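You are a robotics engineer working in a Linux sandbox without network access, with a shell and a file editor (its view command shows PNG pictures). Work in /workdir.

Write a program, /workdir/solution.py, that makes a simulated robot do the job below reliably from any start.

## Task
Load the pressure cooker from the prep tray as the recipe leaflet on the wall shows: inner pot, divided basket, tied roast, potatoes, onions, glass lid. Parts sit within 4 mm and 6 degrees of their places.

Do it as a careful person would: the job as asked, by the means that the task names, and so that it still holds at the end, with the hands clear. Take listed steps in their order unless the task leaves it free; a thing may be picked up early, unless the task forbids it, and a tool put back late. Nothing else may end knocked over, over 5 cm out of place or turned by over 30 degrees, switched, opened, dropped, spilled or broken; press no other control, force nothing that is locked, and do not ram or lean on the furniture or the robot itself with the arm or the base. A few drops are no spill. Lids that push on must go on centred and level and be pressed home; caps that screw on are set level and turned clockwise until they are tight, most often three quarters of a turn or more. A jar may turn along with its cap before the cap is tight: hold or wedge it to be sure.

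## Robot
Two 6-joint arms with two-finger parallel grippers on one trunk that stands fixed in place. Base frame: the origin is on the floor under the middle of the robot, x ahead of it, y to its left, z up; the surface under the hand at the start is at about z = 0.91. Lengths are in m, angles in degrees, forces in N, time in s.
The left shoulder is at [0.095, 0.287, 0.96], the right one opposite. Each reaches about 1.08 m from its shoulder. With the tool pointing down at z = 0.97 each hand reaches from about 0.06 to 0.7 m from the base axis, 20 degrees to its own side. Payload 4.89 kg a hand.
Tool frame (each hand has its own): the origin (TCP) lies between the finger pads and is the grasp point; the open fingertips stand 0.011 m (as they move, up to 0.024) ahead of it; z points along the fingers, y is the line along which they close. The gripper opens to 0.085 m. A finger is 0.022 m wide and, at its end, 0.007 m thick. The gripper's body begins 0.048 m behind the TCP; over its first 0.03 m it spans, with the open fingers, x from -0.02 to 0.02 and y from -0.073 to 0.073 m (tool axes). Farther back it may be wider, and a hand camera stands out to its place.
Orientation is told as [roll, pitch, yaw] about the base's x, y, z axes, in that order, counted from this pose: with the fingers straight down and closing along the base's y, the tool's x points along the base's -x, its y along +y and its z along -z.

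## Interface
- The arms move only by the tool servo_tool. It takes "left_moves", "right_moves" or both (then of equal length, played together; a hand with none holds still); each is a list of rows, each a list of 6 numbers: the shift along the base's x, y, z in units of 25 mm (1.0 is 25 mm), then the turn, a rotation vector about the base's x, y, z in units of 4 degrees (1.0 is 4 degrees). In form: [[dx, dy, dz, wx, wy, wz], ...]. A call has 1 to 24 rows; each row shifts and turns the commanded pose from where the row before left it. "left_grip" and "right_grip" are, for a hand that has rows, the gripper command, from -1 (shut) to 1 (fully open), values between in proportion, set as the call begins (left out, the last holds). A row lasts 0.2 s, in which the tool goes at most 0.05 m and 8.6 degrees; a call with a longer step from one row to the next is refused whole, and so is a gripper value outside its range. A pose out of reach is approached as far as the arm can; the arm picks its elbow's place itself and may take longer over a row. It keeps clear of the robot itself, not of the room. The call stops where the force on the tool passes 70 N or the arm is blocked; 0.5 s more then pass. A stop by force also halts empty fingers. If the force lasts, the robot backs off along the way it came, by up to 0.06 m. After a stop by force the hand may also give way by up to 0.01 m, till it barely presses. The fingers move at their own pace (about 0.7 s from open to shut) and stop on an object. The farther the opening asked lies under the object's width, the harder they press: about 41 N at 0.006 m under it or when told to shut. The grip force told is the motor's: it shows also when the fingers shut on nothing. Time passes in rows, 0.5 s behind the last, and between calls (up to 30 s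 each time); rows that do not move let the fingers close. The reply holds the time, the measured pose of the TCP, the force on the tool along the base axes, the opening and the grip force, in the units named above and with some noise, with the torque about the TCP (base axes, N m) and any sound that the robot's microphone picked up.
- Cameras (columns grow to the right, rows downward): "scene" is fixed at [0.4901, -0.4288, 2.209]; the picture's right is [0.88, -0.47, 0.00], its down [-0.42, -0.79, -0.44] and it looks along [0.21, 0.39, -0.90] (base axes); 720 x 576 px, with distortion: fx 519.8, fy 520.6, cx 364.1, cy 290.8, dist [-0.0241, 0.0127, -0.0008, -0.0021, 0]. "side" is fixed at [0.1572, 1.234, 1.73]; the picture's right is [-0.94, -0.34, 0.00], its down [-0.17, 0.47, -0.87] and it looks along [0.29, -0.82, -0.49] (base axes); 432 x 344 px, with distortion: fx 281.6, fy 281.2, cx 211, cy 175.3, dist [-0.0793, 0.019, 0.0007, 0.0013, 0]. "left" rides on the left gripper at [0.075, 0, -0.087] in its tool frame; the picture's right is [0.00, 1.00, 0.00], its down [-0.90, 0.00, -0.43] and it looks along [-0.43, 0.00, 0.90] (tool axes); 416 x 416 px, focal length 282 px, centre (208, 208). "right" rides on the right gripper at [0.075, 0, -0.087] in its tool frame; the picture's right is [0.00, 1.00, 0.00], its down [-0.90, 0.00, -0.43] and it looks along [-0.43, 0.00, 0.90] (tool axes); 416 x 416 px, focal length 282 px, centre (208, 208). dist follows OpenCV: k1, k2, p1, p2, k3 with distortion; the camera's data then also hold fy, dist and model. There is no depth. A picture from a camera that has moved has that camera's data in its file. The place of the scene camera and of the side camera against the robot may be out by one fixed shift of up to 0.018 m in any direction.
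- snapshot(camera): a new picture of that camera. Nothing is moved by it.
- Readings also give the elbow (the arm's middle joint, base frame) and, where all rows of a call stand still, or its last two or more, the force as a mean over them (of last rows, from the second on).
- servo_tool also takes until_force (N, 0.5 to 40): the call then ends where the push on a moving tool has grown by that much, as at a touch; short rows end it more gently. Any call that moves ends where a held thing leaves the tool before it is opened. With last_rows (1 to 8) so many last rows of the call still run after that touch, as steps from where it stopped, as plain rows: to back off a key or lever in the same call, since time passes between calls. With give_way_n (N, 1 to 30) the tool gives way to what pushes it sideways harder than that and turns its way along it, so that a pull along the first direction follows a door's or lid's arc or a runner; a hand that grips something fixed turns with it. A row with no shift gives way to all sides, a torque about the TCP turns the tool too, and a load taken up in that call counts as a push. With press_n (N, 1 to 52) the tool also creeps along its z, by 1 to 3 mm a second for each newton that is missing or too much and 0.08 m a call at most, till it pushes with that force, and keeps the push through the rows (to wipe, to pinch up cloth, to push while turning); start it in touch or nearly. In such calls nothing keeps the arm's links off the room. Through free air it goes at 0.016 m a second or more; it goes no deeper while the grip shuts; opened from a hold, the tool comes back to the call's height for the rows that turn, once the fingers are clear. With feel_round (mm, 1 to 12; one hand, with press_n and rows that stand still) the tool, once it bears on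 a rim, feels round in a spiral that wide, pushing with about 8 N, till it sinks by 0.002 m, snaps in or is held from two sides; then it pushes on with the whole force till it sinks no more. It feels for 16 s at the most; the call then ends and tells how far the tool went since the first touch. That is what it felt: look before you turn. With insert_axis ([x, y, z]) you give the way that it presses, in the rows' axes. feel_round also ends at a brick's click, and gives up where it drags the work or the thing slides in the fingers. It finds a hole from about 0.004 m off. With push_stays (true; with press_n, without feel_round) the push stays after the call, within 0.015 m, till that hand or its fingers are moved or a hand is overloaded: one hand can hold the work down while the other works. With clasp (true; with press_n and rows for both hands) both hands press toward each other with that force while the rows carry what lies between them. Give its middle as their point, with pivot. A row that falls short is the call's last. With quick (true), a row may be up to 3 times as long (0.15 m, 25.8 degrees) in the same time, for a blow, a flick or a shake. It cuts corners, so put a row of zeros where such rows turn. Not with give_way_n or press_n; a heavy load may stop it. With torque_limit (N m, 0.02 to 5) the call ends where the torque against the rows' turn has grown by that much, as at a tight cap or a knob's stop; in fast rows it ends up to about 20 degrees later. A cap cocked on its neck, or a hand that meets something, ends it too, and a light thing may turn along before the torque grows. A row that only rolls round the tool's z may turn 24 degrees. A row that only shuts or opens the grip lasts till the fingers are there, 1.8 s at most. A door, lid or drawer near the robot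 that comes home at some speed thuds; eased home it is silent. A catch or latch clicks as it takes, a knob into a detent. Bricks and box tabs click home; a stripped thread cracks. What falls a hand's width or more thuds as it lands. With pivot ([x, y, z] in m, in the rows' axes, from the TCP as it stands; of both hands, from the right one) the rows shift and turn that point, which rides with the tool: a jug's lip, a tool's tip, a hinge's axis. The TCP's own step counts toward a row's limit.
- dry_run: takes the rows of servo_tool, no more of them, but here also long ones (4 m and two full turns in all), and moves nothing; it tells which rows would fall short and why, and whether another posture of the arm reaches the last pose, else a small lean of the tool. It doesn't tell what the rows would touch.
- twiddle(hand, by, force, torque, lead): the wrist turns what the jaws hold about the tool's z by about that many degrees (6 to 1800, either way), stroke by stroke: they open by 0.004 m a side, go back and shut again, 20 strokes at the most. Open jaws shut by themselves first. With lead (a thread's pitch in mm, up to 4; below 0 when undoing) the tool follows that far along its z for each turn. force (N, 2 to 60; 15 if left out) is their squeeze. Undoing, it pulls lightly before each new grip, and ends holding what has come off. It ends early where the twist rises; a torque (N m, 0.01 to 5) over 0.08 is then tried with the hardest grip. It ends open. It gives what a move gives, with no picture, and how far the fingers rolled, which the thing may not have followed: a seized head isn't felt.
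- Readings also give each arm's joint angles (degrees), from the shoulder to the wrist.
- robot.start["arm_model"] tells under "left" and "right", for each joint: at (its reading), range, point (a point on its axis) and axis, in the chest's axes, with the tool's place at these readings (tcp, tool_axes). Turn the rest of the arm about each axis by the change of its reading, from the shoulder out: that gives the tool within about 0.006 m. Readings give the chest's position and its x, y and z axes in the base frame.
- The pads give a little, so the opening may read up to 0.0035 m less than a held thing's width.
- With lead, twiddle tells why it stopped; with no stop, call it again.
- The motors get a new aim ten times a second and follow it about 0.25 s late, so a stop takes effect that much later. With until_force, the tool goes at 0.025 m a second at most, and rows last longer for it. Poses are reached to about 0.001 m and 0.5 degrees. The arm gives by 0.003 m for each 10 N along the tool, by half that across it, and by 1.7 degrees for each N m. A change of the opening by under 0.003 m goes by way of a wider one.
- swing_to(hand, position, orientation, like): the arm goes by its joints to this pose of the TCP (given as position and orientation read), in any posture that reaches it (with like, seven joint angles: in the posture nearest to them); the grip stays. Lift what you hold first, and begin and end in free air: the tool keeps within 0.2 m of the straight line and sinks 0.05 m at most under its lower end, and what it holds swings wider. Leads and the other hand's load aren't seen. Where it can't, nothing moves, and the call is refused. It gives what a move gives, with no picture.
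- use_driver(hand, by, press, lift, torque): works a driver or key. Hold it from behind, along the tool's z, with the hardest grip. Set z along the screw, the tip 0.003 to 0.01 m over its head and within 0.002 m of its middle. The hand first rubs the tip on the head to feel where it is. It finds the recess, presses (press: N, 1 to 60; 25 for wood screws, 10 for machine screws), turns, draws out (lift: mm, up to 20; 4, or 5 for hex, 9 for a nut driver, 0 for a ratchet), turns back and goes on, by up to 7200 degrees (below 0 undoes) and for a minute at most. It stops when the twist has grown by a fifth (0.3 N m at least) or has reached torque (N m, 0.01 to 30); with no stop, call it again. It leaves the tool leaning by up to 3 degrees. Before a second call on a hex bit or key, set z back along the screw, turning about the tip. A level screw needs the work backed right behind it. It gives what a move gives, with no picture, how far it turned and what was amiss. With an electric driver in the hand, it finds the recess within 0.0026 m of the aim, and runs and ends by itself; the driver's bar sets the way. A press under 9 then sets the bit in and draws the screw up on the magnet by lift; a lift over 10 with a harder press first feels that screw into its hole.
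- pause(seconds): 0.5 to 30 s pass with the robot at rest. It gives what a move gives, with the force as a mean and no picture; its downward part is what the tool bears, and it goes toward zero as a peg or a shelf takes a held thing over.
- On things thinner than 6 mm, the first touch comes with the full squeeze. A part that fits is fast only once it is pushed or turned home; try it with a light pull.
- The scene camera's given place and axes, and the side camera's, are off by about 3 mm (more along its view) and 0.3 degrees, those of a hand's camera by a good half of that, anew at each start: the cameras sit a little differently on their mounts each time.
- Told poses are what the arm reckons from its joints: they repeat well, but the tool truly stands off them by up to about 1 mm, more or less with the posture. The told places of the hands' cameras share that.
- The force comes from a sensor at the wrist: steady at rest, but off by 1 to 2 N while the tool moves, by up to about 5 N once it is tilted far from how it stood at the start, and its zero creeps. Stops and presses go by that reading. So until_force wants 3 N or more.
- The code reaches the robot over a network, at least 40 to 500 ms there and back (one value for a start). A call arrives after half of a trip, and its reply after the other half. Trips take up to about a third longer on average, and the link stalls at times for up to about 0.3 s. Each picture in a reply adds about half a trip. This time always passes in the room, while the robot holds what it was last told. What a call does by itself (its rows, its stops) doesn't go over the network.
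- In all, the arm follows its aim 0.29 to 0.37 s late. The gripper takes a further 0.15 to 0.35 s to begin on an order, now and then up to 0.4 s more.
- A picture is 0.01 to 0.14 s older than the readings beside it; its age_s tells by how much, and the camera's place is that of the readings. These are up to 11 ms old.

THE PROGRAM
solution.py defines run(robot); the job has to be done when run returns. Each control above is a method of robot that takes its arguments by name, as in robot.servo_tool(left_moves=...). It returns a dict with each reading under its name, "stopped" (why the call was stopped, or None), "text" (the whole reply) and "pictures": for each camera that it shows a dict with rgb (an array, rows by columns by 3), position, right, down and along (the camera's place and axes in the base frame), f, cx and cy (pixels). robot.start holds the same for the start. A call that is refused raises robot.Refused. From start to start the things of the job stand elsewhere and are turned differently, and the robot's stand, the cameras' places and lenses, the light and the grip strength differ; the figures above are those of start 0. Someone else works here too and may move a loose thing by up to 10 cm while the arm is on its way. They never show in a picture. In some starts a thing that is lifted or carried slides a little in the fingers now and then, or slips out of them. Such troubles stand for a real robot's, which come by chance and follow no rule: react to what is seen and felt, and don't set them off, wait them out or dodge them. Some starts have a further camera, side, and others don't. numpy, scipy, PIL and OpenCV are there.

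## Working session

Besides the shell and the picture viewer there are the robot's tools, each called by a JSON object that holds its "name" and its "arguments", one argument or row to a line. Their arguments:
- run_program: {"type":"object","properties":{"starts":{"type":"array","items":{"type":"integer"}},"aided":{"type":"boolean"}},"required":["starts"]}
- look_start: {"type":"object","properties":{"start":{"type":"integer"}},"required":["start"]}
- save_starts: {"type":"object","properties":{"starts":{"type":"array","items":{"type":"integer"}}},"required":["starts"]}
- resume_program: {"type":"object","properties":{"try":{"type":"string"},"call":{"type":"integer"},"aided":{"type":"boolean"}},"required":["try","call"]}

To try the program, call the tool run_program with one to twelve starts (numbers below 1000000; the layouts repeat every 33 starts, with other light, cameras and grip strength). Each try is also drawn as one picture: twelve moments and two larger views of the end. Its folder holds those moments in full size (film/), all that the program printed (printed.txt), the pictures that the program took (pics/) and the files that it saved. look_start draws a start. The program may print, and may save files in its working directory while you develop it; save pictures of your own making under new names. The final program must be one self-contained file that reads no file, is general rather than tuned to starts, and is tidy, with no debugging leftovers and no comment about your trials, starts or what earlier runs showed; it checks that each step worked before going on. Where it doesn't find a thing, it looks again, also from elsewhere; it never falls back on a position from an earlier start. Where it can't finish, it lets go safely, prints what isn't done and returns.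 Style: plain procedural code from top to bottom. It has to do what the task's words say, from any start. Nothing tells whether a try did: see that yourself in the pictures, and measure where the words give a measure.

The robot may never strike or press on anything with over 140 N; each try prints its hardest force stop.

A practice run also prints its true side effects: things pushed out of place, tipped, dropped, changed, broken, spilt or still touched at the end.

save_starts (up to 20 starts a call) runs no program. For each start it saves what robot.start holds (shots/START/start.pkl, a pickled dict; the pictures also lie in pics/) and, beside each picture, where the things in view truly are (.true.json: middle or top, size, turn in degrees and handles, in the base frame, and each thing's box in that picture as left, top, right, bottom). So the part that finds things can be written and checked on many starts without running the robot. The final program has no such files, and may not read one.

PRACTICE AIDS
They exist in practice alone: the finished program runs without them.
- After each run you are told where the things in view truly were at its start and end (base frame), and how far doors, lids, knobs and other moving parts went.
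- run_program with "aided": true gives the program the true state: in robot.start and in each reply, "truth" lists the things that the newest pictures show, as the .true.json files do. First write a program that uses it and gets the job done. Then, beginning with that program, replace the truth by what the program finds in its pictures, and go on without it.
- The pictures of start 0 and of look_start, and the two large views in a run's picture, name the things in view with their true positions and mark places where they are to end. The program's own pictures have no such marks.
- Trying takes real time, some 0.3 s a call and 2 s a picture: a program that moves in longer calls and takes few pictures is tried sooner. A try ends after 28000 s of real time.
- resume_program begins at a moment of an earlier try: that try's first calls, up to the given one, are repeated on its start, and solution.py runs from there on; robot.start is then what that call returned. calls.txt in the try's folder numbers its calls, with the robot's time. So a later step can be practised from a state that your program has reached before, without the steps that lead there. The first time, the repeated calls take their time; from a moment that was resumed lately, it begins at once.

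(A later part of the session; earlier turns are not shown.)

```bash
cd /workdir && sed -n 1,480p dev/sol.py
```

```text
"""Load the pressure cooker: inner pot, basket, two dividers, roast, potatoes, onions, glass lid.

Things are found by fitting outline models to the edges in the hand cameras' pictures. A hand's turn is the
robot's roll, pitch and yaw: at zero the fingers point along -z, close along y and have the camera at -x.
"""
import itertools
from types import SimpleNamespace

import cv2
import numpy as np
from scipy.spatial.transform import Rotation

UP = np.array([0.0, 0.0, 1.0])
TCP = np.zeros(3)
CAMERA = np.array([-0.075, 0.0, 0.087])
SIGHT = np.array([0.4305, 0.0, -0.9026])
SHOULDERS = {'left': np.array([0.06, 0.42, 0.96]), 'right': np.array([0.06, -0.42, 0.96])}
PARKS = {'left': np.array([0.42, 0.5, 1.36]), 'right': np.array([0.3, -0.62, 1.3])}
REACH = 0.808
OPEN = 0.085
COUNTER = 0.91
CLEAR = 1.22  # at this height of the TCP an empty hand passes over the cooker
POT_RIM, BASKET_FOOT, DIVIDER_FOOT, ROAST_AXIS, LID_FOOT = 1.161, 1.0, 1.014, 1.042, 1.1545  # heights once loaded
FACET = 18  # the pot's wall and the lid's skirt have flats this many degrees apart


class Mishap(Exception):
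    """A step went wrong; another try may mend it."""


class Missing(Exception):
    """A thing is nowhere to be seen."""


# ---------------------------------------------------------------- geometry

def rpy(roll, pitch, yaw):
    return Rotation.from_euler('xyz', [roll, pitch, yaw], degrees=True)


def heading(yaw):
    return np.array([np.cos(np.radians(yaw)), np.sin(np.radians(yaw)), 0.0])


def at(place, height):
    return np.array([place[0], place[1], height])


def spot(place, yaw, along, across, height):
    return at(place + along * heading(yaw) + across * heading(yaw + 90), height)


def unit(vector):
    return vector / np.linalg.norm(vector)


def gap(one, other):
    """The level distance between two places."""
    return np.hypot(one[0] - other[0], one[1] - other[1])


def axis_yaw(yaw):
    """The yaw, within -90 to 90, of something that looks the same from both ends."""
    return (yaw + 90) % 180 - 90


def tip_length(width):
    """How far the fingertips stand ahead of the TCP at this opening."""
    return 0.024 - 0.0572 * (1 - np.cos(np.arcsin((width / 2 - 0.005) / 0.0572)))


# ---------------------------------------------------------------- pictures

def project(view, points):
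    local = (points - view.eye) @ view.axes.T
    return local[..., :2] / np.maximum(local[..., 2:], 1e-3) * view.f + view.centre


def sample(image, pixels):
    """Interpolated values of an image at an array of pixels; 0 outside of it."""
    flat = pixels.reshape(-1, 2).astype(np.float32)
    padded = np.resize(flat, (-(-len(flat) // 1024), 1024, 2))
    values = cv2.remap(image, padded, None, cv2.INTER_LINEAR).reshape(-1, *image.shape[2:])
    return values[:len(flat)].reshape(pixels.shape[:-1] + image.shape[2:])


def gripper_mask(view, width):
    """1 where a hand camera sees past its own gripper, else 0."""
    half, tip = width / 2, -tip_length(width)
    finger = [(0.011, half + y, tip + z) for y in (0, 0.0135) for z in (0, 0.04)]
    links = [(0.019, half + 0.002, tip + 0.043), (0.014, half + 0.014, tip + 0.03), (0.014, half + 0.033, tip + 0.047),
             (0.014, 0.066 + 0.24 * half, 0.06 + 0.55 * half), (0.019, 0.006, 0.08)]
    palm = [(0.015, y, z) for y in (-0.001, 0.033) for z in (0.046, 0.08)]
    free = np.ones(view.tones.shape[:2], np.float32)
    for part, side in itertools.product((finger, links, palm), (1, -1)):
        corners = view.tcp + view.turn.apply(np.vstack([np.array(part) * [x, side, 1] for x in (1, -1)]))
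        cv2.fillConvexPoly(free, cv2.convexHull(project(view, corners).astype(np.int32)), 0)
    return cv2.erode(free, np.ones((7, 7)), borderValue=0)


def make_view(picture, tcp, turn, width, mount, counter):
    """A picture, as log brightness, redness and yellowness, with its camera and the counter's tones in it."""
    red, green, blue = np.log(picture['rgb'].astype(np.float32) + 10).transpose(2, 0, 1)
    view = SimpleNamespace(tones=np.dstack([(red + green + blue) / 3, red - green, green - blue]), edges={},
                           eye=np.array(picture['position']) + turn.apply(mount), tcp=tcp, turn=turn,
                           axes=np.array([picture['right'], picture['down'], picture['along']]),
                           f=picture['f'], centre=np.array([picture['cx'], picture['cy']]), counter=counter)
    view.free = gripper_mask(view, width)
    return view


SIDED_CUES = {'dark': [1, 0, 0], 'light': [-1, 0, 0], 'red': [0, -1, 0], 'pale': [0, 1, 0]}
PLAIN_CUES = {'any': [1, 1.5, 1.5], 'tint': [1, 6, 5]}


def edge_field(view, cue, blur):
    """Edges evened out for contrast: for a sided cue they point away from that side, else their angle is doubled."""
    if (cue, blur) not in view.edges:
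        tones = cv2.GaussianBlur(view.tones * np.float32({**SIDED_CUES, **PLAIN_CUES}[cue]), (0, 0), blur)
        dv, du = np.gradient(tones, axis=(0, 1))
        power = (du ** 2 + dv ** 2).sum(2)
        if cue in PLAIN_CUES:
            field = np.dstack([(du ** 2 - dv ** 2).sum(2), 2 * (du * dv).sum(2)]) / np.sqrt(power + 1e-9)[..., None]
        else:
            field = np.dstack([du.sum(2), dv.sum(2)])
        level = np.sqrt(cv2.GaussianBlur(power, (0, 0), 2 + 2 * blur)) + 0.03 / blur
        view.edges[cue, blur] = field / level[..., None]
    return view.edges[cue, blur]


def mount_error(views):
    """Where a camera sits against its told place, from the light strips on the sides of the open finger pads."""
    along, across = np.linspace(-0.004, 0.0235, 20), np.linspace(0.045, 0.0485, 12)
    strip = [(np.full(20, 0.044), along, (-1, 0)), (np.full(20, 0.0495), along, (1, 0)),
             (across, np.full(12, 0.0255), (0, 1))]
    best = np.zeros(3)
    for blur, step, span in ((2.0, 0.0008, 8), (0.8, 0.0002, 5)):
        shifts = best + step * np.array(list(itertools.product(range(-span, span + 1), repeat=3)))
        scores = np.zeros(len(shifts))
        for view, (y, z, (ny, nz)), side in itertools.product(views, strip, (1, -1)):
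            points = np.c_[np.full(len(y), -0.011), side * y, z]
            beside = points[0] + 0.001 * np.array([0, side * ny, nz])
            first, last, outer = project(view, view.tcp + view.turn.apply([points[0], points[-1], beside]))
            normal = unit((last - first)[::-1] * [1, -1])
            normal *= np.sign(normal @ (outer - first))
            pixels = project(view, view.tcp + (points - shifts[:, None]) @ view.turn.as_matrix().T)
            scores += (sample(edge_field(view, 'light', blur), pixels) @ normal).sum(1)
        best = shifts[scores.argmax()]
    return best


def counter_tones(views):
    """The usual tones of the front of the counter."""
    grid = np.array([[x, y, COUNTER] for x in np.arange(0.33, 0.62, 0.01) for y in np.arange(-0.6, 1.0, 0.01)])
    tones = [sample(view.tones, project(view, grid))[sample(view.free, project(view, grid)) > 0.99] for view in views]
    return np.median(np.vstack(tones), 0)


# ---------------------------------------------------------------- outline models

def outline(cue, length, width=None, corner=None, top=0.0, bottom=None, swell=0.0, across=None, count=72):
    """A level circle (length is its radius) or rounded box (half sizes), swollen all round by swell.

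    With across, the box lies crosswise at that distance along the thing's own x.
    """
    width = length if width is None else width
    corner = width if corner is None else corner
    angles = np.linspace(0, 2 * np.pi, 720, endpoint=False) + 1e-3
    normals = np.c_[np.cos(angles), np.sin(angles)]
    path = np.sign(normals) * [length - corner, width - corner] + corner * normals
    swollen = path + swell * normals
    steps = np.linalg.norm(np.roll(swollen, -1, axis=0) - swollen, axis=1)
    marks = (np.arange(count) + 0.5) / count * steps.sum()
    x, y, nx, ny = (np.interp(marks, np.cumsum(steps) - steps, values, period=steps.sum())
                    for values in (*path.T, *normals.T))
    if across is not None:
        x, y, nx, ny = across - y, x, -ny, nx
    return SimpleNamespace(cue=cue, points=np.c_[x, y, np.full(count, top)], normals=np.c_[nx, ny, np.zeros(count)],
                           depth=0.0 if bottom is None else top - bottom, swell=swell)


def trace(part, view, places, turns):
    """Pixels and outward picture normals of an outline for many poses at once."""
    eyes = np.einsum('cji,cj->ci', turns, view.eye - places)
    rays = part.points - eyes[:, None]
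    rays[..., 2] -= part.depth * ((rays * part.normals).sum(2) < 0)
    outward = np.cross(np.cross(part.normals, UP), rays)
    outward /= np.linalg.norm(outward, axis=2, keepdims=True)
    to_camera = (view.axes @ turns).transpose(0, 2, 1)
    local = (rays + part.swell * outward) @ to_camera
    normals = (outward @ to_camera)[..., :2]
    pixels = local[..., :2] / np.maximum(local[..., 2:], 1e-3) * view.f + view.centre
    return pixels, normals / np.linalg.norm(normals, axis=2, keepdims=True)


def match(model, views, places, turns, blur=0.8):
    """How well the model's outlines lie on edges, for many places and turns at once."""
    places = np.atleast_2d(places)
    turns = np.broadcast_to(turns.as_matrix(), (len(places), 3, 3))
    total, seen = np.zeros(len(places)), np.zeros(len(places))
    for view, part in itertools.product(views, model):
        near = (np.abs(project(view, places) - view.centre) < 2 * view.centre).all(1)
        if not near.any():
            continue
        pixels, normals = trace(part, view, places[near], turns[near])
        if part.cue in PLAIN_CUES:
            normals = np.dstack([normals[..., 0] ** 2 - normals[..., 1] ** 2, 2 * normals[..., 0] * normals[..., 1]])
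        free = sample(view.free, pixels)
        total[near] += (free * (sample(edge_field(view, part.cue, blur), pixels) * normals).sum(2)).sum(1)
        seen[near] += free.sum(1)
    return total / np.maximum(seen, 0.6 * sum(len(part.points) for part in model))


def refine(model, views, place, turn, twists, pivot=None, span=1):
    """Climb to the best match nearby along twists (rows of a shift and a turn about the pivot), first span wide."""
    pivot = place if pivot is None else pivot
    for blur, scale in ((2.0, 1), (1.3, 0.5), (0.8, 0.2), (0.8, 0.07)):
        for _ in range(8):
            counts = sorted(range(-span, span + 1), key=abs)
            moves = scale * np.array(list(itertools.product(counts, repeat=len(twists)))) @ twists
            swings = Rotation.from_rotvec(moves[:, 3:], degrees=True)
            places = pivot + swings.apply(place - pivot) + moves[:, :3]
            scores = match(model, views, places, swings * turn, blur)
            best, span = int(scores.argmax()), 1
            place, turn, pivot = places[best], swings[best] * turn, pivot + moves[best, :3]
            if best == 0:
                break
    return SimpleNamespace(place=place, turn=turn, yaw=turn.as_euler('xyz', degrees=True)[2], score=scores[best])


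SHIFTS = np.array([[0.002, 0, 0, 0, 0, 0], [0, 0.002, 0, 0, 0, 0]])
SPIN = np.array([[0, 0, 0, 0, 0, 2.0]])
SHIFTS_AND_SPIN = np.vstack([SHIFTS, SPIN])


def line(yaw):
    """The twists of a fit that may only shift along yaw."""
    return np.array([np.r_[0.002 * heading(yaw), 0, 0, 0]])


# model: outlines about the thing's origin; rest: the origin's height on the counter; good: the least score of a fit;
# twists: how a fit may vary; blur: of the first search, in pixels; skin: a height over the origin and the range of
# tones there against the counter's; area: where it is sought, as a middle and half sizes from the cooker; look: the
# height over the origin, distance, elevation and azimuth of a close look; hover: the height of the last look and the
# share of its score that the fit must keep there; opening: of the fingers as they come; widths: as they hold it.
COOKER = SimpleNamespace(
    name='cooker', model=[outline('dark', 0.1151, top=-0.0013, count=120)],
    rest=1.152, good=0.9, twists=SHIFTS, blur=3.0, skin=None, area=((0.8, 0.25), (0.2, 0.4)), look=(0.0, 0.28, 70, 0))
HANDLES = [outline('dark', 0.0473, 0.015, top=-0.0127, across=x, count=48) for x in (0.15, -0.15)]
POT = SimpleNamespace(
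    name='inner pot', model=[outline('any', 0.1205), outline('any', 0.1081, top=-0.004, count=96)],
    rest=1.075, good=0.55, twists=SHIFTS, blur=3.0, skin=None, area=((-0.28, 0.36), (0.18, 0.25)),
    look=(0.0, 0.3, 80, 0), hover=(0.11, 0.17), opening=0.04, widths=(0.007, 0.016))
HELD_POT = [outline('any', 0.1205, count=360), outline('any', 0.1081, top=-0.004, count=360),
            outline('light', 0.08, top=-0.163, count=96), outline('light', 0.1, top=-0.163, count=96)]
BASKET = SimpleNamespace(
    name='basket', model=[outline('any', 0.097, top=0.069, count=96)]
    + [outline('red', 0.0152, 0.0004, 0.0003, 0.127, 0.1115, 0.0037, across=x, count=36) for x in (0.09, -0.09)],
    rest=0.913, good=0.55, twists=SHIFTS_AND_SPIN, blur=3.0, skin=None, area=((-0.31, 0.05), (0.18, 0.25)),
    look=(0.066, 0.27, 80, 0), hover=(0.07, 0.6), opening=0.035, widths=(0.005, 0.011))
DIVIDER = SimpleNamespace(
    name='divider', model=[outline('red', 0.0175, 0.0015, 0.0003, 0.079, 0.055, 0.0024, count=48)],
    rest=0.914, good=0.8, twists=SHIFTS_AND_SPIN, blur=2.0, skin=(0.07, (-2.0, 0.4, -0.3), (0.6, 1.6, 0.16)),
    area=((-0.3, -0.18), (0.18, 0.2)), look=(0.066, 0.2, 75, 0), hover=(0.06, 0.6), opening=0.03, widths=(0.005, 0.011))
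ROAST = SimpleNamespace(
    name='roast', model=[outline(cue, 0.0505, 0.0115, 0.004, 0.0075, -0.0075, 0.0163) for cue in ('red', 'any')]
    + [outline('pale', 0.011, 0.0014, 0.0003, top=0.028, across=0.024 * k, count=16) for k in range(-2, 3)],
    rest=0.942, good=0.48, twists=SHIFTS_AND_SPIN, blur=3.0, skin=(0.0, (-2.0, 0.15, -0.35), (0.6, 1.2, 0.15)),
    area=((-0.31, -0.27), (0.18, 0.2)), look=(0.0, 0.22, 75, 0), hover=(0.07, 0.6), opening=OPEN, widths=(0.048, 0.064))
POTATO = SimpleNamespace(
    name='potato', model=[outline('red', 0.0001, top=-0.001, swell=0.0226, count=48)],
    rest=0.934, good=0.7, twists=SHIFTS, blur=2.0, skin=(0.0, (-1.2, 0.26, -0.25), (0.6, 0.7, 0.13)),
    area=((-0.31, -0.42), (0.21, 0.32)), look=(0.0, 0.22, 70, 0), hover=(0.06, 0.6), opening=0.062, widths=(0.038, 0.05))
ONION = SimpleNamespace(
    name='onion', model=[outline('tint', 0.0003, top=-0.0025, swell=0.0225, count=48)],
    rest=0.935, good=0.65, twists=SHIFTS, blur=2.0, skin=(0.0, (-0.6, -0.2, -0.13), (1.2, 0.08, 0.16)),
    area=((-0.31, -0.42), (0.21, 0.32)), look=(0.0, 0.22, 70, 0), hover=(0.06, 0.6), opening=0.062, widths=(0.038, 0.05))
LID = SimpleNamespace(
    name='lid', model=[outline('any', 0.1205, top=0.0104, count=96),
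                       outline('dark', 0.0166, top=0.0426, bottom=0.024, swell=0.006, count=48)],
    rest=0.91, good=0.55, twists=SHIFTS, blur=3.0, skin=(0.045, (-4.0, -0.4, -0.6), (-0.6, 0.2, 0.2)),
    area=((-0.08, 0.3), (0.25, 0.18)), look=(0.02, 0.33, 55, 25), hover=(0.07, 0.6), opening=0.065, widths=(0.035, 0.05))
VENT = [outline('dark', 0.0022, top=0.017, count=24)]


def has_skin(thing, view, places):
    """Which of these places have the thing's colour."""
    height, low, high = thing.skin
    pixels = project(view, places + height * UP)
    tones = sample(cv2.blur(view.tones, (3, 3) if thing is DIVIDER else (9, 9)), pixels) - view.counter
    return (sample(view.free, pixels) > 0.5) & (tones > low).all(1) & (tones < high).all(1)


def search(thing, views, middle, half_sizes):
    """Fits, best first, of what looks like the thing in a level rectangle."""
    step = 0.003 * thing.blur * (views[0].eye[2] - middle[2]) + 0.0005
    xs, ys = (np.arange(-half, half, step) for half in half_sizes)
    grid = middle + [[x, y, 0] for x in xs for y in ys]
    if thing.skin:
        grid = grid[np.any([has_skin(thing, view, grid) for view in views], 0)]
    if not len(grid):
        return []
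    turned = len(thing.twists) > 2
    rough, yaws = thing.model[:1] if turned else thing.model, range(-90, 90, 15) if turned and thing.skin else [0]
    scores = np.max([match(rough, views, grid, rpy(0, 0, yaw), thing.blur) for yaw in yaws], 0)
    turns = Rotation.from_rotvec(np.outer(range(-90, 90, 3) if turned else [0], UP), degrees=True)
    fits = []
    while len(fits) < 8 and scores.max() > 0.1:
        place = grid[scores.argmax()]
        scores[np.linalg.norm(grid - place, axis=1) < 0.02] = 0
        best = match(thing.model, views, np.tile(place, (len(turns), 1)), turns, thing.blur).argmax()
        fits.append(refine(thing.model, views, place, turns[int(best)], thing.twists, span=2))
    fits.sort(key=lambda fit: -fit.score)
    return [fit for n, fit in enumerate(fits) if all(gap(fit.place, other.place) > 0.03 for other in fits[:n])]


# ---------------------------------------------------------------- moving

def pose(job, hand):
    return np.array(job.now[hand + '_position']), rpy(*job.now[hand + '_orientation'])


def stretch(hand, tcp, turn):
    """How far the upper arm and the forearm must span for this pose."""
    fingers, side = turn.apply(-UP), np.sign(SHOULDERS[hand][1])
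    wrist = tcp - 0.242 * fingers - SHOULDERS[hand]
    swing = np.arctan2(wrist[1], wrist[0]) + side * np.arcsin(min(1, 0.134 / np.hypot(wrist[0], wrist[1])))
    normal = heading(np.degrees(swing) + 90)
    return np.linalg.norm(wrist + side * 0.134 * normal - 0.1 * unit(np.cross(fingers, normal)))


def within_reach(hand, point, turn, offset):
    """The pose that brings the hand's offset to point, leaning outward no more than the arm needs."""
    axis = unit(np.cross(point - SHOULDERS[hand], UP))
    for lean in np.arange(0, 45, 0.25):
        leaned = Rotation.from_rotvec(lean * axis, degrees=True) * turn
        if stretch(hand, point - leaned.apply(offset), leaned) <= REACH:
            break
    return point - leaned.apply(offset), leaned


def least_pitch(point, yaw, offset=TCP):
    """The pitch nearest to upright at which the left hand brings its offset to point."""
    turns = {pitch: rpy(0, pitch, yaw) for pitch in range(0, -40, -1)}
    return next((pitch for pitch, turn in turns.items()
                 if stretch('left', point - turn.apply(offset), turn) < REACH - 0.002), -40)


def rows_between(poses):
    return np.array([np.r_[(b[0] - a[0]) / 0.025, (b[1] * a[1].inv()).as_rotvec(degrees=True) / 4]
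                     for a, b in zip(poses, poses[1:])])


def servo(job, hand, rows, **options):
    """Play rows; tell whether the touch that was asked for ended them."""
    job.now = job.robot.servo_tool(**{hand + '_moves': np.array(rows, float).tolist()}, **options)
    stopped = job.now['stopped']
    if stopped and 'as much as was asked' not in stopped:
        raise Mishap(stopped)
    return bool(stopped)


def move(job, hand, point, turn=None, offset=TCP, step=0.04, guard=None):
    """Bring a point of the hand straight to point, step a row; tell how far short a touch of guard N stopped it."""
    turn = job.turns[hand] = job.turns[hand] if turn is None else turn
    start = pose(job, hand)
    origin, angles = start[0] + start[1].apply(offset), start[1].as_euler('xyz', degrees=True)
    swing = turn.as_euler('xyz', degrees=True) - angles
    count, excess = 1, 1
    while True:
        count = int(np.ceil(count * excess))
        shares = np.arange(1, count + 1) / count
        if guard is None:
            shares -= 0.1 * np.sin(2 * np.pi * shares)
        poses = [start] + [within_reach(hand, origin + share * (point - origin), rpy(*angles + share * swing), offset)
                           for share in shares]
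        rows = rows_between(poses + poses[-1:])
        excess = (np.linalg.norm(rows.reshape(-1, 2, 3), axis=2) * [0.025 / step, 0.5]).max()
        if excess <= 1.02 or count > 150:
            break
    options = {} if guard is None else {'until_force': guard}
    touched = any(servo(job, hand, rows[first:first + 24], **options) for first in range(0, len(rows), 24))
    short = np.linalg.norm(pose(job, hand)[0] - poses[-1][0])
    if short > 0.01 and not touched:
        raise Mishap('the arm does not reach there')
    return short if touched else 0.0


def shift(job, hand, by, step=0.015):
    move(job, hand, pose(job, hand)[0] + by, step=step)


def travel(job, hand, point, turn, offset=TCP, height=CLEAR, step=0.04):
    """Go to a pose; unless it is near, by way of a height at which the hand clears everything."""
    here, there = pose(job, hand)[0], point - turn.apply(offset)
    if gap(here, there) > 0.13:
        if here[2] < height - 0.005:
            move(job, hand, at(here, height), step=step)
        if there[2] < height - 0.005:
            move(job, hand, at(there, height), turn, step=step)
    move(job, hand, point, turn, offset, step)


def lower(job, hand, point, turn=None, offset=TCP, step=0.004, guard=6):
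    """Feel the way to point, going on after a mere brush; tell how far short of it the hand stays."""
    short = move(job, hand, point, turn, offset, step, guard)
    for _ in range(3):
        if short < 0.002:
            break
        short, before = move(job, hand, point, turn, offset, step, guard), short
        if before - short < 0.001:
            break
    return short


def set_grip(job, hand, width):
    if abs(job.now[hand + '_gripper_width'] - width) > 0.001 or job.now[hand + '_grip_force'] > 5:
        servo(job, hand, [np.zeros(6)], **{hand + '_grip': min(1.0, width / 0.0425 - 1)})


def park(job, hand):
    travel(job, hand, PARKS[hand], rpy(0, 0, 0))


# ---------------------------------------------------------------- finding

def photo(job, hand):
    picture = job.robot.snapshot(camera=hand)['pictures'][hand]
    return make_view(picture, *pose(job, hand), job.now[hand + '_gripper_width'], job.mounts[hand], job.counter[hand])


def survey(job):
    """Look along the counter with both hands, each time from elsewhere; calibrate their cameras and note leads."""
    ahead, aside = ((0.43, 0.0), (0.38, 0.08), (0.48, -0.08))[job.surveys % 3]
    job.surveys += 1
    overview = []
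    park(job, 'right')
    for hand, stops in (('left', (0.72, 0.44, 0.16)), ('right', (-0.15, -0.45))):
        views, job.mounts[hand] = [], np.zeros(3)
        for y in stops:
            travel(job, hand, np.array([ahead, y + aside, 1.4]), rpy(0, 0, 0))
            set_grip(job, hand, OPEN)
            views.append(photo(job, hand))
        park(job, hand)
        job.mounts[hand], job.counter[hand] = mount_error(views), counter_tones(views)
        for view in views:
            view.eye, view.counter = view.eye + view.turn.apply(job.mounts[hand]), job.counter[hand]
        overview += views
    cooker = job.cooker
    if cooker is None:
        job.leads[COOKER.name] = sightings(COOKER, overview, np.zeros(3))
        if not job.leads[COOKER.name]:
            return
        cooker = job.leads[COOKER.name][0]
    for thing in (POT, BASKET, DIVIDER, ROAST, POTATO, ONION, LID):
        job.leads[thing.name] = sightings(thing, overview, cooker)


def sightings(thing, views, origin):
    """The places, most likely first, at which distant views show such a thing."""
    middle, half_sizes = thing.area
    fits = search(thing, views, at(origin[:2] + middle, thing.rest), half_sizes)
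    return [fit.place for fit in fits if fit.score > 0.8 * thing.good]


def look_at(job, hand, point, distance, elevation, azimuth):
    travel(job, hand, point, rpy(0, elevation - 64.5, azimuth), CAMERA + distance * SIGHT)
    set_grip(job, hand, OPEN)
    return photo(job, hand)


def look_closely(job, hand, thing, guess):
    """The fit of the thing nearest to guess, from a picture centred on it; None if there is none."""
    height, *standpoint = thing.look
    for _ in range(3):
        view = look_at(job, hand, at(guess, thing.rest + height), *standpoint)
        fits = [fit for fit in search(thing, [view], at(guess, thing.rest), (0.13, 0.13)) if fit.score > thing.good]
        if not fits:
            return None
        fit = min(fits, key=lambda fit: gap(fit.place, guess))
```

```bash
cd /workdir && sed -n 480,980p dev/sol.py
```

```text
        fit = min(fits, key=lambda fit: gap(fit.place, guess))
        fit.view = view
        if gap(fit.place, guess) < 0.03:
            return fit
        guess = fit.place
    return None


def take_turn(job, thing, place):
    """The left hand does the loading; the right one fetches vegetables that lie too far off for it."""
    hand = 'right' if thing in (POTATO, ONION) and gap(place, SHOULDERS['left']) > 0.81 else 'left'
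    if hand != job.hand:
        park(job, job.hand)
        job.hand = hand
    return hand


def find(job, thing):
    """Bring a hand over such a thing and give its fit; when the leads run out, survey the counter again."""
    for again in range(3):
        if again:
            survey(job)
        leads = job.leads.get(thing.name, [])
        while leads:
            fit = look_closely(job, take_turn(job, thing, leads[0]), thing, leads[0])
            if fit is None:
                leads.pop(0)
                continue
            leads[0] = fit.place
            if job.hand == take_turn(job, thing, fit.place):
                return fit
    raise Missing(f'no {thing.name} is to be seen')


def look_at_cooker(job):
    take_turn(job, COOKER, job.cooker)
    return look_at(job, 'left', job.cooker, *COOKER.look[1:])


def peek(job, across=0.0):
    """A picture of the inside of the pot, from just over its rim."""
    take_turn(job, COOKER, job.cooker)
    travel(job, 'left', spot(job.cooker, job.yaw, -0.01, across, 1.2), rpy(0, 0, job.yaw))
    set_grip(job, 'left', OPEN)
    shift(job, 'left', -0.03 * UP)
    view = photo(job, 'left')
    shift(job, 'left', 0.05 * UP)
    return view


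# ---------------------------------------------------------------- holding

def grasp(job, thing, fit, point, turn, depth):
    """Take hold with the hand's point depth ahead of the TCP at point, after a last look from just above.

    Gives the hold: the hand's pose, and the thing's origin and turn in the hand's axes.
    """
    hand, offset = job.hand, -depth * UP
    travel(job, hand, point + turn.apply(thing.hover[0] * UP), turn, offset)
    set_grip(job, hand, thing.opening)
    view = photo(job, hand)
    latest = refine(thing.model, [fit.view, view], fit.place, fit.turn, thing.twists)
    if match(thing.model, [view], latest.place, latest.turn)[0] < thing.hover[1] * fit.score:
        raise Mishap(f'the {thing.name} is no longer where it was seen')
    change = latest.turn * fit.turn.inv()
    point, turn = latest.place + change.apply(point - fit.place), change * turn
    move(job, hand, point + turn.apply((thing.hover[0] - 0.02) * UP), turn, offset, step=0.015)
    if move(job, hand, point, turn, offset, step=0.005, guard=8) > 0.003:
        raise Mishap(f'the fingers met something on their way to the {thing.name}')
    tcp, turn = within_reach(hand, point, turn, offset)
    job.hold = SimpleNamespace(thing=thing, tcp=tcp, turn=turn, offset=turn.inv().apply(latest.place - tcp),
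                               twist=turn.inv() * latest.turn)
    squeeze(job, thing)
    check_hold(job)
    return job.hold


def squeeze(job, thing):
    """Shut the fingers: on the roast only until they hold it, since it is soft."""
    for width in np.arange(0.052, 0.0485, -0.0008) if thing is ROAST else [0.0]:
        servo(job, job.hand, np.zeros((2, 6)), **{job.hand + '_grip': width / 0.0425 - 1})
        if job.now[job.hand + '_grip_force'] > 17:
            break


def holding(job):
    low, high = job.hold.thing.widths
    return low < job.now[job.hand + '_gripper_width'] < high and job.now[job.hand + '_grip_force'] > 8


def check_hold(job):
    if not holding(job):
        raise Mishap(f'the {job.hold.thing.name} is not in the fingers')


def lift(job, height):
    """Ease the held thing off its support and raise the TCP to height."""
    job.lifted = True
    shift(job, job.hand, 0.03 * UP, step=0.01)
    check_hold(job)
    move(job, job.hand, at(job.hold.tcp, height), step=0.025)
    check_hold(job)


def release(job, width, height=CLEAR):
    set_grip(job, job.hand, width)
    job.hold = None
    here = pose(job, job.hand)[0]
    move(job, job.hand, at(here, min(here[2] + 0.04, height)), step=0.01)
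    move(job, job.hand, at(here, height), step=0.025)


def let_go(job):
    """After a mishap: put back what is still held, open the fingers a little and raise the hand."""
    hand, hold = job.hand, job.hold
    if hold and job.lifted and holding(job):
        try:
            travel(job, hand, hold.tcp + 0.04 * UP, hold.turn, height=1.33, step=0.025)
            lower(job, hand, hold.tcp)
        except Mishap as mishap:
            print(f'While putting the {hold.thing.name} back: {mishap}')
    width = job.now[hand + '_gripper_width'] + 0.012 * (job.now[hand + '_grip_force'] > 5)
    release(job, min(OPEN, width), max(CLEAR, pose(job, hand)[0][2]))


def reachable(job, poses):
    """Whether the hand can pass through these poses."""
    poses = [pose(job, job.hand)] + poses
    return 'every row is in reach' in job.robot.dry_run(**{job.hand + '_moves': rows_between(poses).tolist()})['text']


# ---------------------------------------------------------------- the steps

def find_cooker(job):
    fit = find(job, COOKER)
    yaws = np.arange(-45, 45, 0.5)
    turns = Rotation.from_rotvec(np.outer(yaws + 90, UP), degrees=True)
    job.cooker = fit.place
    job.yaw = yaws[match(HANDLES, [fit.view], np.tile(fit.place, (len(yaws), 1)), turns, 1.3).argmax()]


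def cooker_found(job):
    return job.cooker is not None


def note_miss(job, thing, miss, turned=0.0):
    """Keep, for the report at the end, how far a thing stays off its place."""
    job.flaws.pop(job.step if thing is not POT else POT.name, None)
    if miss > 0.004 or abs(turned) > 6:
        job.flaws[job.step if thing is not POT else POT.name] = f'{miss * 1000:.0f} mm and {abs(turned):.0f} degrees off'


def pot_grip(fit, azimuth):
    """Where the fingertips go, and the hand's turn, for the pot's wall on the side that faces away from azimuth."""
    turn = rpy(-11.5, 0, 90 + azimuth)
    return fit.place - 0.051 * UP - 0.11 * heading(azimuth) - turn.apply([0, 0.005, 0]), turn


def put_pot(job):
    """Take the pot by a flat of its near wall and lower it until the outer finger meets the cooker's ring."""
    fit = find(job, POT)
    for middle in range(0, -60, -FACET):
        point, turn = pot_grip(fit, middle)
        if reachable(job, [(point + turn.apply(back * UP), turn) for back in (0.15, 0.024)]):
            break
    for azimuth in (middle, middle - FACET / 3, middle - 2 * FACET / 3):
        if job.hold:
            release(job, POT.opening, 1.13)
        hold = grasp(job, POT, fit, *pot_grip(fit, azimuth), 0.024)
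        if job.now['left_gripper_width'] < 0.0107:
            break
    tcp, turn = pose(job, 'left')
    swung = refine(HELD_POT, [photo(job, 'left')], at(tcp + 0.109 * heading(azimuth), POT.rest), fit.turn,
                   line(azimuth + 90), span=5)
    hold.offset[0] = turn.inv().apply(swung.place - tcp)[0]
    lift(job, 1.315)
    turn = rpy(-11.5, 0, 90 + job.yaw - FACET / 2)
    move(job, 'left', np.array([min(tcp[0], job.cooker[0] - 0.11), job.cooker[1], 1.315]), turn, step=0.025)
    check_hold(job)
    bottom = hold.offset + hold.twist.apply([0.0, 0.0, -0.165])
    move(job, 'left', job.cooker + 0.025 * UP, turn, bottom, step=0.02)
    if lower(job, 'left', job.cooker - 0.08 * UP, turn, bottom, step=0.005) > 0.005:
        raise Mishap('the pot catches on the cooker')
    move(job, 'left', job.cooker - 0.15 * UP, turn, bottom, step=0.003, guard=5)
    shift(job, 'left', 0.002 * UP)
    for width in np.arange(0.0135, 0.036, 0.0035):
        set_grip(job, 'left', width)
    release(job, 0.04)


def pot_placed(job):
    """Whether the pot is in the cooker; if it is off the middle, it is first slid there by its rim."""
    azimuth = job.yaw - FACET / 2
    for tries_left in range(3, -1, -1):
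        fit = refine(POT.model, [look_at_cooker(job)], at(job.cooker, POT_RIM), rpy(0, 0, 0), SHIFTS, span=4)
        if fit.score < 0.9:
            return False
        job.pot = fit.place
        if gap(job.pot, job.cooker) < 0.0014 or not tries_left:
            break
        slide(job, at(job.pot - 0.111 * heading(azimuth), 1.178), rpy(0, 0, 90 + azimuth), 0.03, job.pot, job.cooker)
    note_miss(job, POT, gap(job.pot, job.cooker))
    return True


def slide(job, tcp, turn, opening, place, goal, spin=0.0):
    """Pinch a thing that stands in the cooker, ease its weight, and shift its middle from place to goal with a spin."""
    offset = turn.inv().apply(at(place, tcp[2]) - tcp)
    travel(job, 'left', at(tcp, 1.2), turn)
    set_grip(job, 'left', opening)
    if lower(job, 'left', tcp, step=0.005, guard=8) < 0.003:
        set_grip(job, 'left', 0.0)
        move(job, 'left', at(place, tcp[2] + 0.002), turn, offset)
        move(job, 'left', at(goal, tcp[2] + 0.002), rpy(0, 0, spin) * turn, offset, step=0.002)
        move(job, 'left', at(goal, tcp[2]), offset=offset)
    release(job, opening)


def put_basket(job):
    """Take the basket by its near grip and stand it in the pot with the grips front and back."""
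    fit = find(job, BASKET)
    yaw = axis_yaw(fit.yaw)
    side = 1 if yaw < 0 else -1
    hold = grasp(job, BASKET, fit, spot(fit.place, yaw, -0.09, 0, 1.031), rpy(0, 0, yaw + 90 * side), 0.024)
    lift(job, 1.33)
    turn, middle = rpy(0, 0, job.yaw + 90 * side), (job.cooker + job.pot) / 2
    move(job, 'left', spot(middle, job.yaw, -0.33, 0, 1.33), turn, step=0.025)
    check_hold(job)
    move(job, 'left', at(middle, 1.195), turn, hold.offset, step=0.025)
    if lower(job, 'left', at(middle, 1.075), turn, hold.offset, step=0.005) > 0.01:
        raise Mishap('the basket catches on the pot')
    turn = rpy(0, 3, 0) * turn
    lower(job, 'left', spot(middle, job.yaw, -0.001, 0, 1.05), turn, hold.offset, step=0.005)
    lower(job, 'left', spot(middle, job.yaw, -0.001, 0, BASKET_FOOT), turn, hold.offset, step=0.003, guard=5)
    shift(job, 'left', 0.002 * UP)
    release(job, 0.015)


def see_basket(job, view):
    fit = refine(BASKET.model, [view], job.basket.place, job.basket.turn, SHIFTS_AND_SPIN, span=4)
    if fit.score > 0.72:
        job.basket = fit
    return fit is job.basket


def basket_placed(job):
    """Whether the basket stands in the pot; if it is off its place, it is first slid there by its far grip's ends."""
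    middle = at((job.cooker + job.pot) / 2, BASKET_FOOT)
    job.basket = SimpleNamespace(place=middle, turn=rpy(0, 0, job.yaw))
    for tries_left in range(3, -1, -1):
        if not see_basket(job, peek(job)):
            return False
        place, yaw = job.basket.place, job.basket.yaw
        if gap(place, middle) < 0.0016 and abs(job.yaw - yaw) < 2 or not tries_left:
            break
        tips = in_basket(job, 0.085 - max(0, (place - middle) @ heading(yaw)), 0, 1.118)
        turn = rpy(0, min(-10, least_pitch(tips + 0.01 * heading(yaw), yaw, -0.022 * UP)), yaw)
        slide(job, tips + turn.apply(0.022 * UP), turn, 0.048, place, middle, job.yaw - yaw)
    note_miss(job, BASKET, gap(place, job.cooker), job.yaw - yaw)
    return True


def in_basket(job, along, across, height):
    return spot(job.basket.place, job.basket.yaw, along, across, height)


def put_divider(job, side):
    """Take a divider by its tab and let it down into the basket's guides."""
    fit = find(job, DIVIDER)
    slot = in_basket(job, 0, side * 0.035, DIVIDER_FOOT)
    pitch = max(-9, least_pitch(at(slot, 1.155), 0))
    hold = grasp(job, DIVIDER, fit, fit.place + 0.082 * UP, rpy(0, pitch, axis_yaw(fit.yaw)), 0.007)
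    lift(job, 1.29)
    turn = rpy(0, pitch, job.basket.yaw)
    move(job, 'left', at(slot, 1.2), turn, hold.offset, step=0.03)
    check_hold(job)
    move(job, 'left', at(slot, 1.1), turn, hold.offset, step=0.015)
    if lower(job, 'left', slot - 0.002 * UP, turn, hold.offset) > 0.015:
        raise Mishap('the divider misses its guides')
    shift(job, 'left', 0.001 * UP)
    release(job, 0.02)


def divider_placed(job, side):
    view = peek(job)
    see_basket(job, view)
    slot = in_basket(job, 0, side * 0.035, DIVIDER_FOOT)
    fit = refine(DIVIDER.model, [view], slot, job.basket.turn, SHIFTS)
    note_miss(job, DIVIDER, gap(fit.place, slot))
    return fit.score > 0.8 * DIVIDER.good and gap(fit.place, slot) < 0.007


def put_roast(job):
    """Take the roast by its middle, lower it between the dividers' tabs and let it slide home between their plates."""
    fit = find(job, ROAST)
    if job.relay is None:
        excess = max(0, gap(fit.place, SHOULDERS['left']) - 0.78)
        job.relay = fit.place + excess * unit(SHOULDERS['left'] - fit.place)
    hold = grasp(job, ROAST, fit, fit.place, rpy(0, 0, axis_yaw(fit.yaw)), 0.01)
    lift(job, 1.235)
    turn = rpy(0, 0, job.basket.yaw)
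    move(job, 'left', in_basket(job, 0, 0, 1.22), turn, hold.offset, step=0.025)
    check_hold(job)
    move(job, 'left', in_basket(job, 0, 0, 1.15), turn, hold.offset, step=0.015)
    tcp, held = pose(job, 'left')
    twists = np.array([np.r_[held.apply(by), held.apply(about)] for by, about in
                       (([0.002, 0, 0], TCP), ([0, 0, 0.002], TCP), (TCP, [0, 1.5, 0]))])
    fit = refine(ROAST.model, [photo(job, 'left')], tcp + held.apply(hold.offset), held * hold.twist, twists, span=3)
    slid = held.inv().apply(fit.place - tcp)[0] if fit.score > 0.2 else 0.0
    if lower(job, 'left', in_basket(job, -slid, 0, 1.1175), turn) > 0.006:
        raise Mishap('the roast does not pass between the dividers')
    release(job, 0.064)


def roast_placed(job):
    view = peek(job)
    see_basket(job, view)
    place = in_basket(job, 0, 0, ROAST_AXIS)
    fit = refine(ROAST.model, [view], place, job.basket.turn, line(job.basket.yaw), span=10)
    note_miss(job, ROAST, gap(fit.place, place))
    return fit.score > 0.18


def free_yaw(fit):
    """The yaw at which the fingers come down on the plainest ground beside a vegetable, clear of its neighbours."""
    others = [other.place for thing in (POTATO, ONION) for other in search(thing, [fit.view], fit.place, (0.09, 0.09))
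              if other.score > 0.8 * thing.good and gap(other.place, fit.place) > 0.03]
    edges = np.linalg.norm(edge_field(fit.view, 'any', 2.0), axis=2)

    def cost(yaw):
        prints = np.array([spot(fit.place, yaw, along, side * across, fit.place[2])
                           for along in (-0.012, 0, 0.012) for across in (0.032, 0.04, 0.048) for side in (1, -1)])
        room = min([0.04] + [gap(point, other) for point in prints for other in others])
        return sample(edges, project(fit.view, prints)).mean() - 100 * room + 0.002 * abs(yaw)

    return min(range(-75, 76, 15), key=cost)


def fetch(job, thing, fit):
    """With the right hand, bring a vegetable to where the roast lay."""
    hold = grasp(job, thing, fit, fit.place, rpy(0, 0, free_yaw(fit)), 0.016)
    lift(job, 1.05)
    place = at(job.relay, thing.rest)
    move(job, 'right', at(place, 1.03), rpy(0, 0, 0), hold.offset, step=0.03)
    check_hold(job)
    move(job, 'right', place + 0.025 * UP, offset=hold.offset, step=0.015)
    lower(job, 'right', place + 0.001 * UP, offset=hold.offset, guard=4)
    release(job, thing.opening, 1.1)
    job.leads[thing.name][0], job.lifted = place, False


def put_vegetable(job, thing, side, end):
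    """Set a vegetable in the far (end 1) or near (-1) half of its side's compartment."""
    fit = find(job, thing)
    if job.hand == 'right':
        fetch(job, thing, fit)
        fit = find(job, thing)
    if job.hand == 'right':
        raise Mishap(f'the {thing.name} is still out of reach')
    roll, pitch = -4 * end * side, -7
    hold = grasp(job, thing, fit, fit.place, rpy(roll, pitch, free_yaw(fit)), 0.016)
    lift(job, CLEAR)
    place = in_basket(job, 0.026 if end > 0 else min(-0.025, job.first_along - 0.0515), 0.064 * side, 1.056)
    move(job, 'left', at(place, 1.205), rpy(roll, pitch, job.basket.yaw + side * (90 - 20 * end)), hold.offset, step=0.03)
    check_hold(job)
    move(job, 'left', at(place, 1.13), offset=hold.offset, step=0.015)
    if lower(job, 'left', place, offset=hold.offset, guard=5) > 0.02:
        raise Mishap(f'the {thing.name} does not pass into its compartment')
    release(job, 0.052)


def vegetable_placed(job, thing, side, end):
    view = peek(job, 0.035 * side)
    see_basket(job, view)
    places = [in_basket(job, along, 0.064 * side, thing.rest + 0.101) for along in (0.025, -0.025)[:1 if end > 0 else 2]]
    fits = [refine(thing.model, [view], place, rpy(0, 0, 0), SHIFTS, span=6) for place in places]
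    job.first_along = (fits[0].place - job.basket.place) @ heading(job.basket.yaw)
    return all(fit.score > (0.3 if thing is POTATO else 0.47) for fit in fits)


def take_lid(job, fit):
    return grasp(job, LID, fit, fit.place + 0.035 * UP, rpy(0, -25, 25), 0.017)


def vent_spin(job, fit):
    """The turn that brings the lid's vent to the cooker's right, where the lid's flats face the pot's."""
    spins = np.arange(-40, 41)
    scores = match(VENT, [fit.view], [fit.place + 0.085 * heading(job.yaw - 90 - spin) for spin in spins], fit.turn)
    return spins[scores.argmax()] if scores.max() > 0.45 else 0


def press_down(job, rows):
    """Play rows with a light push downward; give the height of the TCP after them."""
    for first in range(0, len(rows), 24):
        servo(job, 'left', rows[first:first + 24], press_n=8, insert_axis=[0, 0, -1])
    return pose(job, 'left')[0][2]


def seat_lid(job, turn):
    """Feel the height of the pot's rim, then stir the held lid about on it, at several turns, until it sinks in."""
    offset, still = job.hold.offset, np.zeros((8, 6))
    aside = job.pot + 0.01 * turn.apply([0, 1, 0])
    move(job, 'left', at(aside, POT_RIM + 0.015), turn, offset, step=0.01)
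    check_hold(job)
    lower(job, 'left', at(aside, POT_RIM - 0.005), turn, offset, step=0.003, guard=5)
    on_rim = pose(job, 'left')[0][2]
    stir = rows_between([(0.0028 * sway * heading(30 * n), rpy(0, 0, 2 * sway * np.sin(0.4 * n)))
                         for n, sway in enumerate(np.sin(np.linspace(0, np.pi, 49)))])
    for spin in FACET * np.array([0, 0.25, -0.25, 0.5]):
        move(job, 'left', at(pose(job, 'left')[0], on_rim + 0.005), step=0.004)
        turned = rpy(0, 0, spin) * turn
        move(job, 'left', at(job.pot - turned.apply(offset), on_rim + 0.003), turned, step=0.004)
        job.lid_sunk = any(press_down(job, rows) < on_rim - 0.0045 for rows in (still, stir))
        if job.lid_sunk:
            break
    release(job, LID.opening, 1.3)


def put_lid(job):
    """Take the lid by its knob and seat it in the pot's mouth."""
    pot_placed(job)
    fit = find(job, LID)
    spin = vent_spin(job, fit)
    hold = take_lid(job, fit)
    lift(job, hold.tcp[2] + 0.035)
    clear = np.array([min(hold.tcp[0], job.cooker[0] - 0.12), hold.tcp[1], hold.tcp[2] + 0.06])
    move(job, 'left', clear, step=0.02)
    move(job, 'left', at(clear, 1.25), step=0.025)
    check_hold(job)
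    move(job, 'left', at(job.pot, 1.195), rpy(0, 0, spin) * hold.turn, hold.offset, step=0.025)
    seat_lid(job, job.turns['left'])


def lid_placed(job):
    """Whether the lid is on the pot; if it has not sunk in, it is first taken and seated again."""
    for tries_left in range(2, -1, -1):
        view = look_at_cooker(job)
        start = at(job.pot, LID_FOOT if job.lid_sunk else POT_RIM - 0.001)
        fit = refine(LID.model[1:], [view], start, rpy(0, 0, 0), SHIFTS, span=8)
        if fit.score < LID.good:
            return False
        if job.lid_sunk or not tries_left:
            break
        fit.view = view
        turn = rpy(0, 0, vent_spin(job, fit)) * take_lid(job, fit).turn
        shift(job, 'left', 0.015 * UP, step=0.005)
        seat_lid(job, turn)
    note_miss(job, LID, np.linalg.norm(fit.place - at(job.cooker, LID_FOOT)))
    return True


STEPS = [
    ('find the cooker', COOKER, find_cooker, cooker_found, ()),
    ('inner pot', POT, put_pot, pot_placed, ()),
    ('basket', BASKET, put_basket, basket_placed, ()),
    ('left divider', DIVIDER, put_divider, divider_placed, (1,)),
    ('right divider', DIVIDER, put_divider, divider_placed, (-1,)),
    ('roast', ROAST, put_roast, roast_placed, ()),
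    ('first potato', POTATO, put_vegetable, vegetable_placed, (POTATO, -1, 1)),
    ('second potato', POTATO, put_vegetable, vegetable_placed, (POTATO, -1, -1)),
    ('first onion', ONION, put_vegetable, vegetable_placed, (ONION, 1, 1)),
    ('second onion', ONION, put_vegetable, vegetable_placed, (ONION, 1, -1)),
    ('lid', LID, put_lid, lid_placed, ()),
]


def work_at(job, name, thing, put, placed, details):
    """Do a step until its check passes, letting go safely after each mishap; what was lifted is looked for first."""
    job.step, job.lifted = name, False
    for _ in range(8):
        try:
            if not job.lifted:
                put(job, *details)
            if placed(job, *details):
                job.leads[thing.name] = job.leads[thing.name][1:]
                return True
            print(f'{name}: not seen in its place')
            job.lifted = False
        except (Mishap, job.robot.Refused) as mishap:
            print(f'{name}: {mishap}')
            let_go(job)
    return False


def run(robot):
    job = SimpleNamespace(robot=robot, now=robot.start, hand='left', hold=None, surveys=0, leads={}, flaws={},
                          cooker=None, relay=None, lid_sunk=False, mounts={},
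                          turns={hand: rpy(0, 0, 0) for hand in SHOULDERS},
                          counter={hand: np.zeros(3) for hand in SHOULDERS})
    to_do = list(STEPS)
    try:
        survey(job)
        while to_do and work_at(job, *to_do[0]):
            to_do.pop(0)
        park(job, job.hand)
    except (Mishap, Missing, robot.Refused) as trouble:
        print(f'Stopping: {trouble}')
    for name, flaw in job.flaws.items():
        print(f'{name}: {flaw}')
    print('Not done: ' + ', '.join(step[0] for step in to_do) if to_do else 'The cooker is loaded.')
```

```bash
cd /workdir && cat dev/hook.py && cat dev/res.py && cat dev/n.sh && cmp solution.py <(cat dev/sol.py dev/hook.py) && echo same
```

```text
# ======== dev hook (logging only)
import builtins, inspect, io, pickle, traceback, time
np.set_printoptions(precision=1, suppress=True, linewidth=220)
BUF = io.StringIO(); LOG = []; H = SimpleNamespace(calls=0, truth=[], job=None, c=None)
def say(*a): builtins.print(*a, file=BUF)
def print(*a): builtins.print(*a); say('PRINT', *a)
TRUE = {'cooker': ('pressure cooker', .121), 'inner pot': ('inner pot', .083), 'basket': ('roasting basket', -.065), 'divider': ('basket divider', -.041),
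        'roast': ('tied roast', 0), 'potato': ('red potato', 0), 'onion': ('white onion', 0), 'lid': ('glass lid', -.0245)}
def callers(n=3):
    f = [s.function for s in inspect.stack(0) if not s.function.startswith(('_', '<')) and s.function not in ('callers', 'run', 'work_at')]
    f = f[:next((i for i, x in enumerate(f) if x not in globals()), len(f))]
    return '<'.join(f[:n])
class Spy:
    def __init__(s, r): s.r = r; s.start = r.start; s.Refused = r.Refused
    def __getattr__(s, k):
        def _f(**kw):
            H.calls += 1; out = getattr(s.r, k)(**kw)
            if k == 'snapshot':
                t = out.get('truth', []); H.truth = t if isinstance(t, list) else t['things']; cam = kw['camera']; j = H.job
                LOG.append(dict(tag=callers(5), call=H.calls, cam=cam, pic=dict(out['pictures'][cam]), truth=H.truth, now={a: b for a, b in j.now.items() if a not in ('pictures', 'truth', 'arm_model')}, mount=j.mounts.get(cam), counter=j.counter.get(cam)))
                for x in H.truth:
                    if x['name'] == 'pressure cooker' and H.c is None: H.c = at(x['centre'], 0)
            return out
        return _f
def mm(v): return str(np.round(np.array(v) * 1000, 1).tolist()).replace(' ', '')
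def _wrap(name, after):
    f = globals()[name]
    def _g(*a, **k):
        try: out = f(*a, **k)
        except Mishap as e:
            if name == 'servo': say('   #%d MISHAP' % H.calls, callers(), str(e)[:60], _state(a[0], a[1]))
            raise
        after(out, *a, **k); return out
    globals()[name] = _g
def _state(j, h):
    r = j.now; return 't%.0f p%s o%s F%s w%.4f g%.0f %s' % (r['time_s'], mm(r[h + '_position'] - (H.c if H.c is not None else 0)), r[h + '_orientation'], r[h + '_force'], r[h + '_gripper_width'], r[h + '_grip_force'], [l for l in r['text'].split('\n') if 'hud' in l or 'ound:' in l] or '')
def _fit(out, model, views, *a, **k):
    c = callers()
    if c.startswith('search'): return
    th = [t for t in (COOKER, POT, BASKET, DIVIDER, ROAST, POTATO, ONION, LID) if t.model is model or t is POT and model is HELD_POT or t is LID and model[0] is LID.model[1]]
    if th: _report(c, th[0], out, ' last %.2f' % match(model, views[-1:], out.place, out.turn)[0] if len(views) > 1 else '')
def _report(c, th, out, extra=''):
    n, dz = TRUE[th.name]; t = sorted([x for x in H.truth if x['name'] == n], key=lambda x: gap(x['centre'], out.place))
    s = '   #%d %s %s score %.2f%s' % (H.calls, c, th.name, out.score, extra)
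    if t:
        t = t[0]; s += ' err %s' % mm(out.place - t['centre'] - dz * UP) + (' yaw %.1f' % axis_yaw(out.yaw - t['yaw'] - (0 if th is ROAST else 90)) if len(th.twists) > 2 else '')
        s += ' TRUE %s y%d t%d' % (mm(np.array(t['centre']) - (H.c if H.c is not None else 0)), t['yaw'], t['tilt'])
    say(s)
_wrap('refine', _fit)
_wrap('look_closely', lambda out, j, h, th, g: _report('close ' + h, th, out) if out else say('   #%d close: no' % H.calls, th.name, g.round(2).tolist()))
_wrap('servo', lambda out, j, h, *a, **k: out and say('   #%d touch' % H.calls, callers(), _state(j, h)))
_wrap('squeeze', lambda out, j, th: say('   #%d shut' % H.calls, _state(j, j.hand)))
_wrap('survey', lambda out, j: say('#%d survey' % H.calls, {k: [p[:2].round(2).tolist() for p in v] for k, v in j.leads.items()}, {k: mm(v) for k, v in j.mounts.items()}))
_wrap('press_down', lambda out, j, rows: say('   press', len(rows), _state(j, 'left')))
_wrap('vent_spin', lambda out, *a: say('   vent', out))
_wrap('free_yaw', lambda out, *a: say('   yaw', out))
_release = release
def release(job, *a): say('   #%d release' % H.calls, callers(), _state(job, job.hand)); _release(job, *a)
_work_at, _survey, _run = work_at, survey, run
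def work_at(job, name, *a): say('#%d STEP' % H.calls, name, 't%.0f' % job.now['time_s']); return _work_at(job, name, *a)
def survey(job): H.job = job; _survey(job)
def run(robot):
    try: _run(Spy(robot))
    except Exception: print(traceback.format_exc())
    finally: pickle.dump(LOG, open('log.pkl', 'wb')); open('notes.txt', 'w').write(BUF.getvalue())
# final state of each try of a run, from the logged truth: python3 dev/res.py 025
import sys,glob,pickle,re,numpy as np
from scipy.spatial.transform import Rotation as R
for d in sorted(glob.glob('/workdir/runs/%s_*'%sys.argv[1]),key=lambda d:int(d.split('start')[-1])):
    L=pickle.load(open(d+'/log.pkl','rb')); c=None; last={}
    for e in L:
        g={}
        for x in e['truth']:
            if x['name']=='pressure cooker': c=x
            g.setdefault(x['name'],[]).append(x)
        for n,v in g.items():
            v=[x for x in v if c and np.hypot(*(np.array(x['centre'])-c['centre'])[:2])<0.12]
            if v and len(v)>=len(last.get(n,[])): last[n]=v
    psi=c['yaw']+90; out=[]
    for n,z,y0 in (('inner pot',1.078,None),('roasting basket',1.065,90),('basket divider',1.055,90),('tied roast',1.042,0),('red potato',1.035,None),('white onion',1.036,None),('glass lid',1.179,90)):
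        for x in last.get(n,[]):
            p=R.from_euler('z',-psi,degrees=True).apply(np.array(x['centre'])-[*c['centre'][:2],z])*1000
            if n=='basket divider': p[1]-=35*np.sign(p[1])
            if n[:3] in('red','whi'): p[:2]-=np.sign(p[:2])*[25,64]
            s='%s(%d,%d%s)'%({'inn':'pot','roa':'bask','bas':'div','tie':'roast','red':'p','whi':'o','gla':'lid'}[n[:3]],*np.round(p[:2]),',z%d'%round(p[2]) if abs(p[2])>1.4 else '')
            if y0 is not None:
                a=(x['yaw']-psi-y0+90)%180-90
                if abs(a)>=2: s+='y%d'%a
            if n=='inner pot': s+='f%d'%((x['yaw']-psi+90+9)%18-9)
            if x['tilt'] and n[:3] not in('red','whi'): s+='t%d'%x['tilt']
            out.append(s+('!' if np.linalg.norm(p)>4.01 else ''))
    N=open(d+'/notes.txt').read()
    print(d.split('start')[-1],' '.join(out),'| slides',N.count('release release<slide'),'stirs',N.count('press 48'),'| thud' if 'hud' in N else '')
#!/bin/bash
# n.sh RUN from-step to-step
sed -n "/STEP $2/,/STEP ${3:-zzz}/p" /workdir/runs/$1/notes.txt | grep -v "survey {" | sed 's/release release</rel /; s/touch move</touch /; s/, /,/g; s/^  *//' | cut -c1-${W:-150}
same
```

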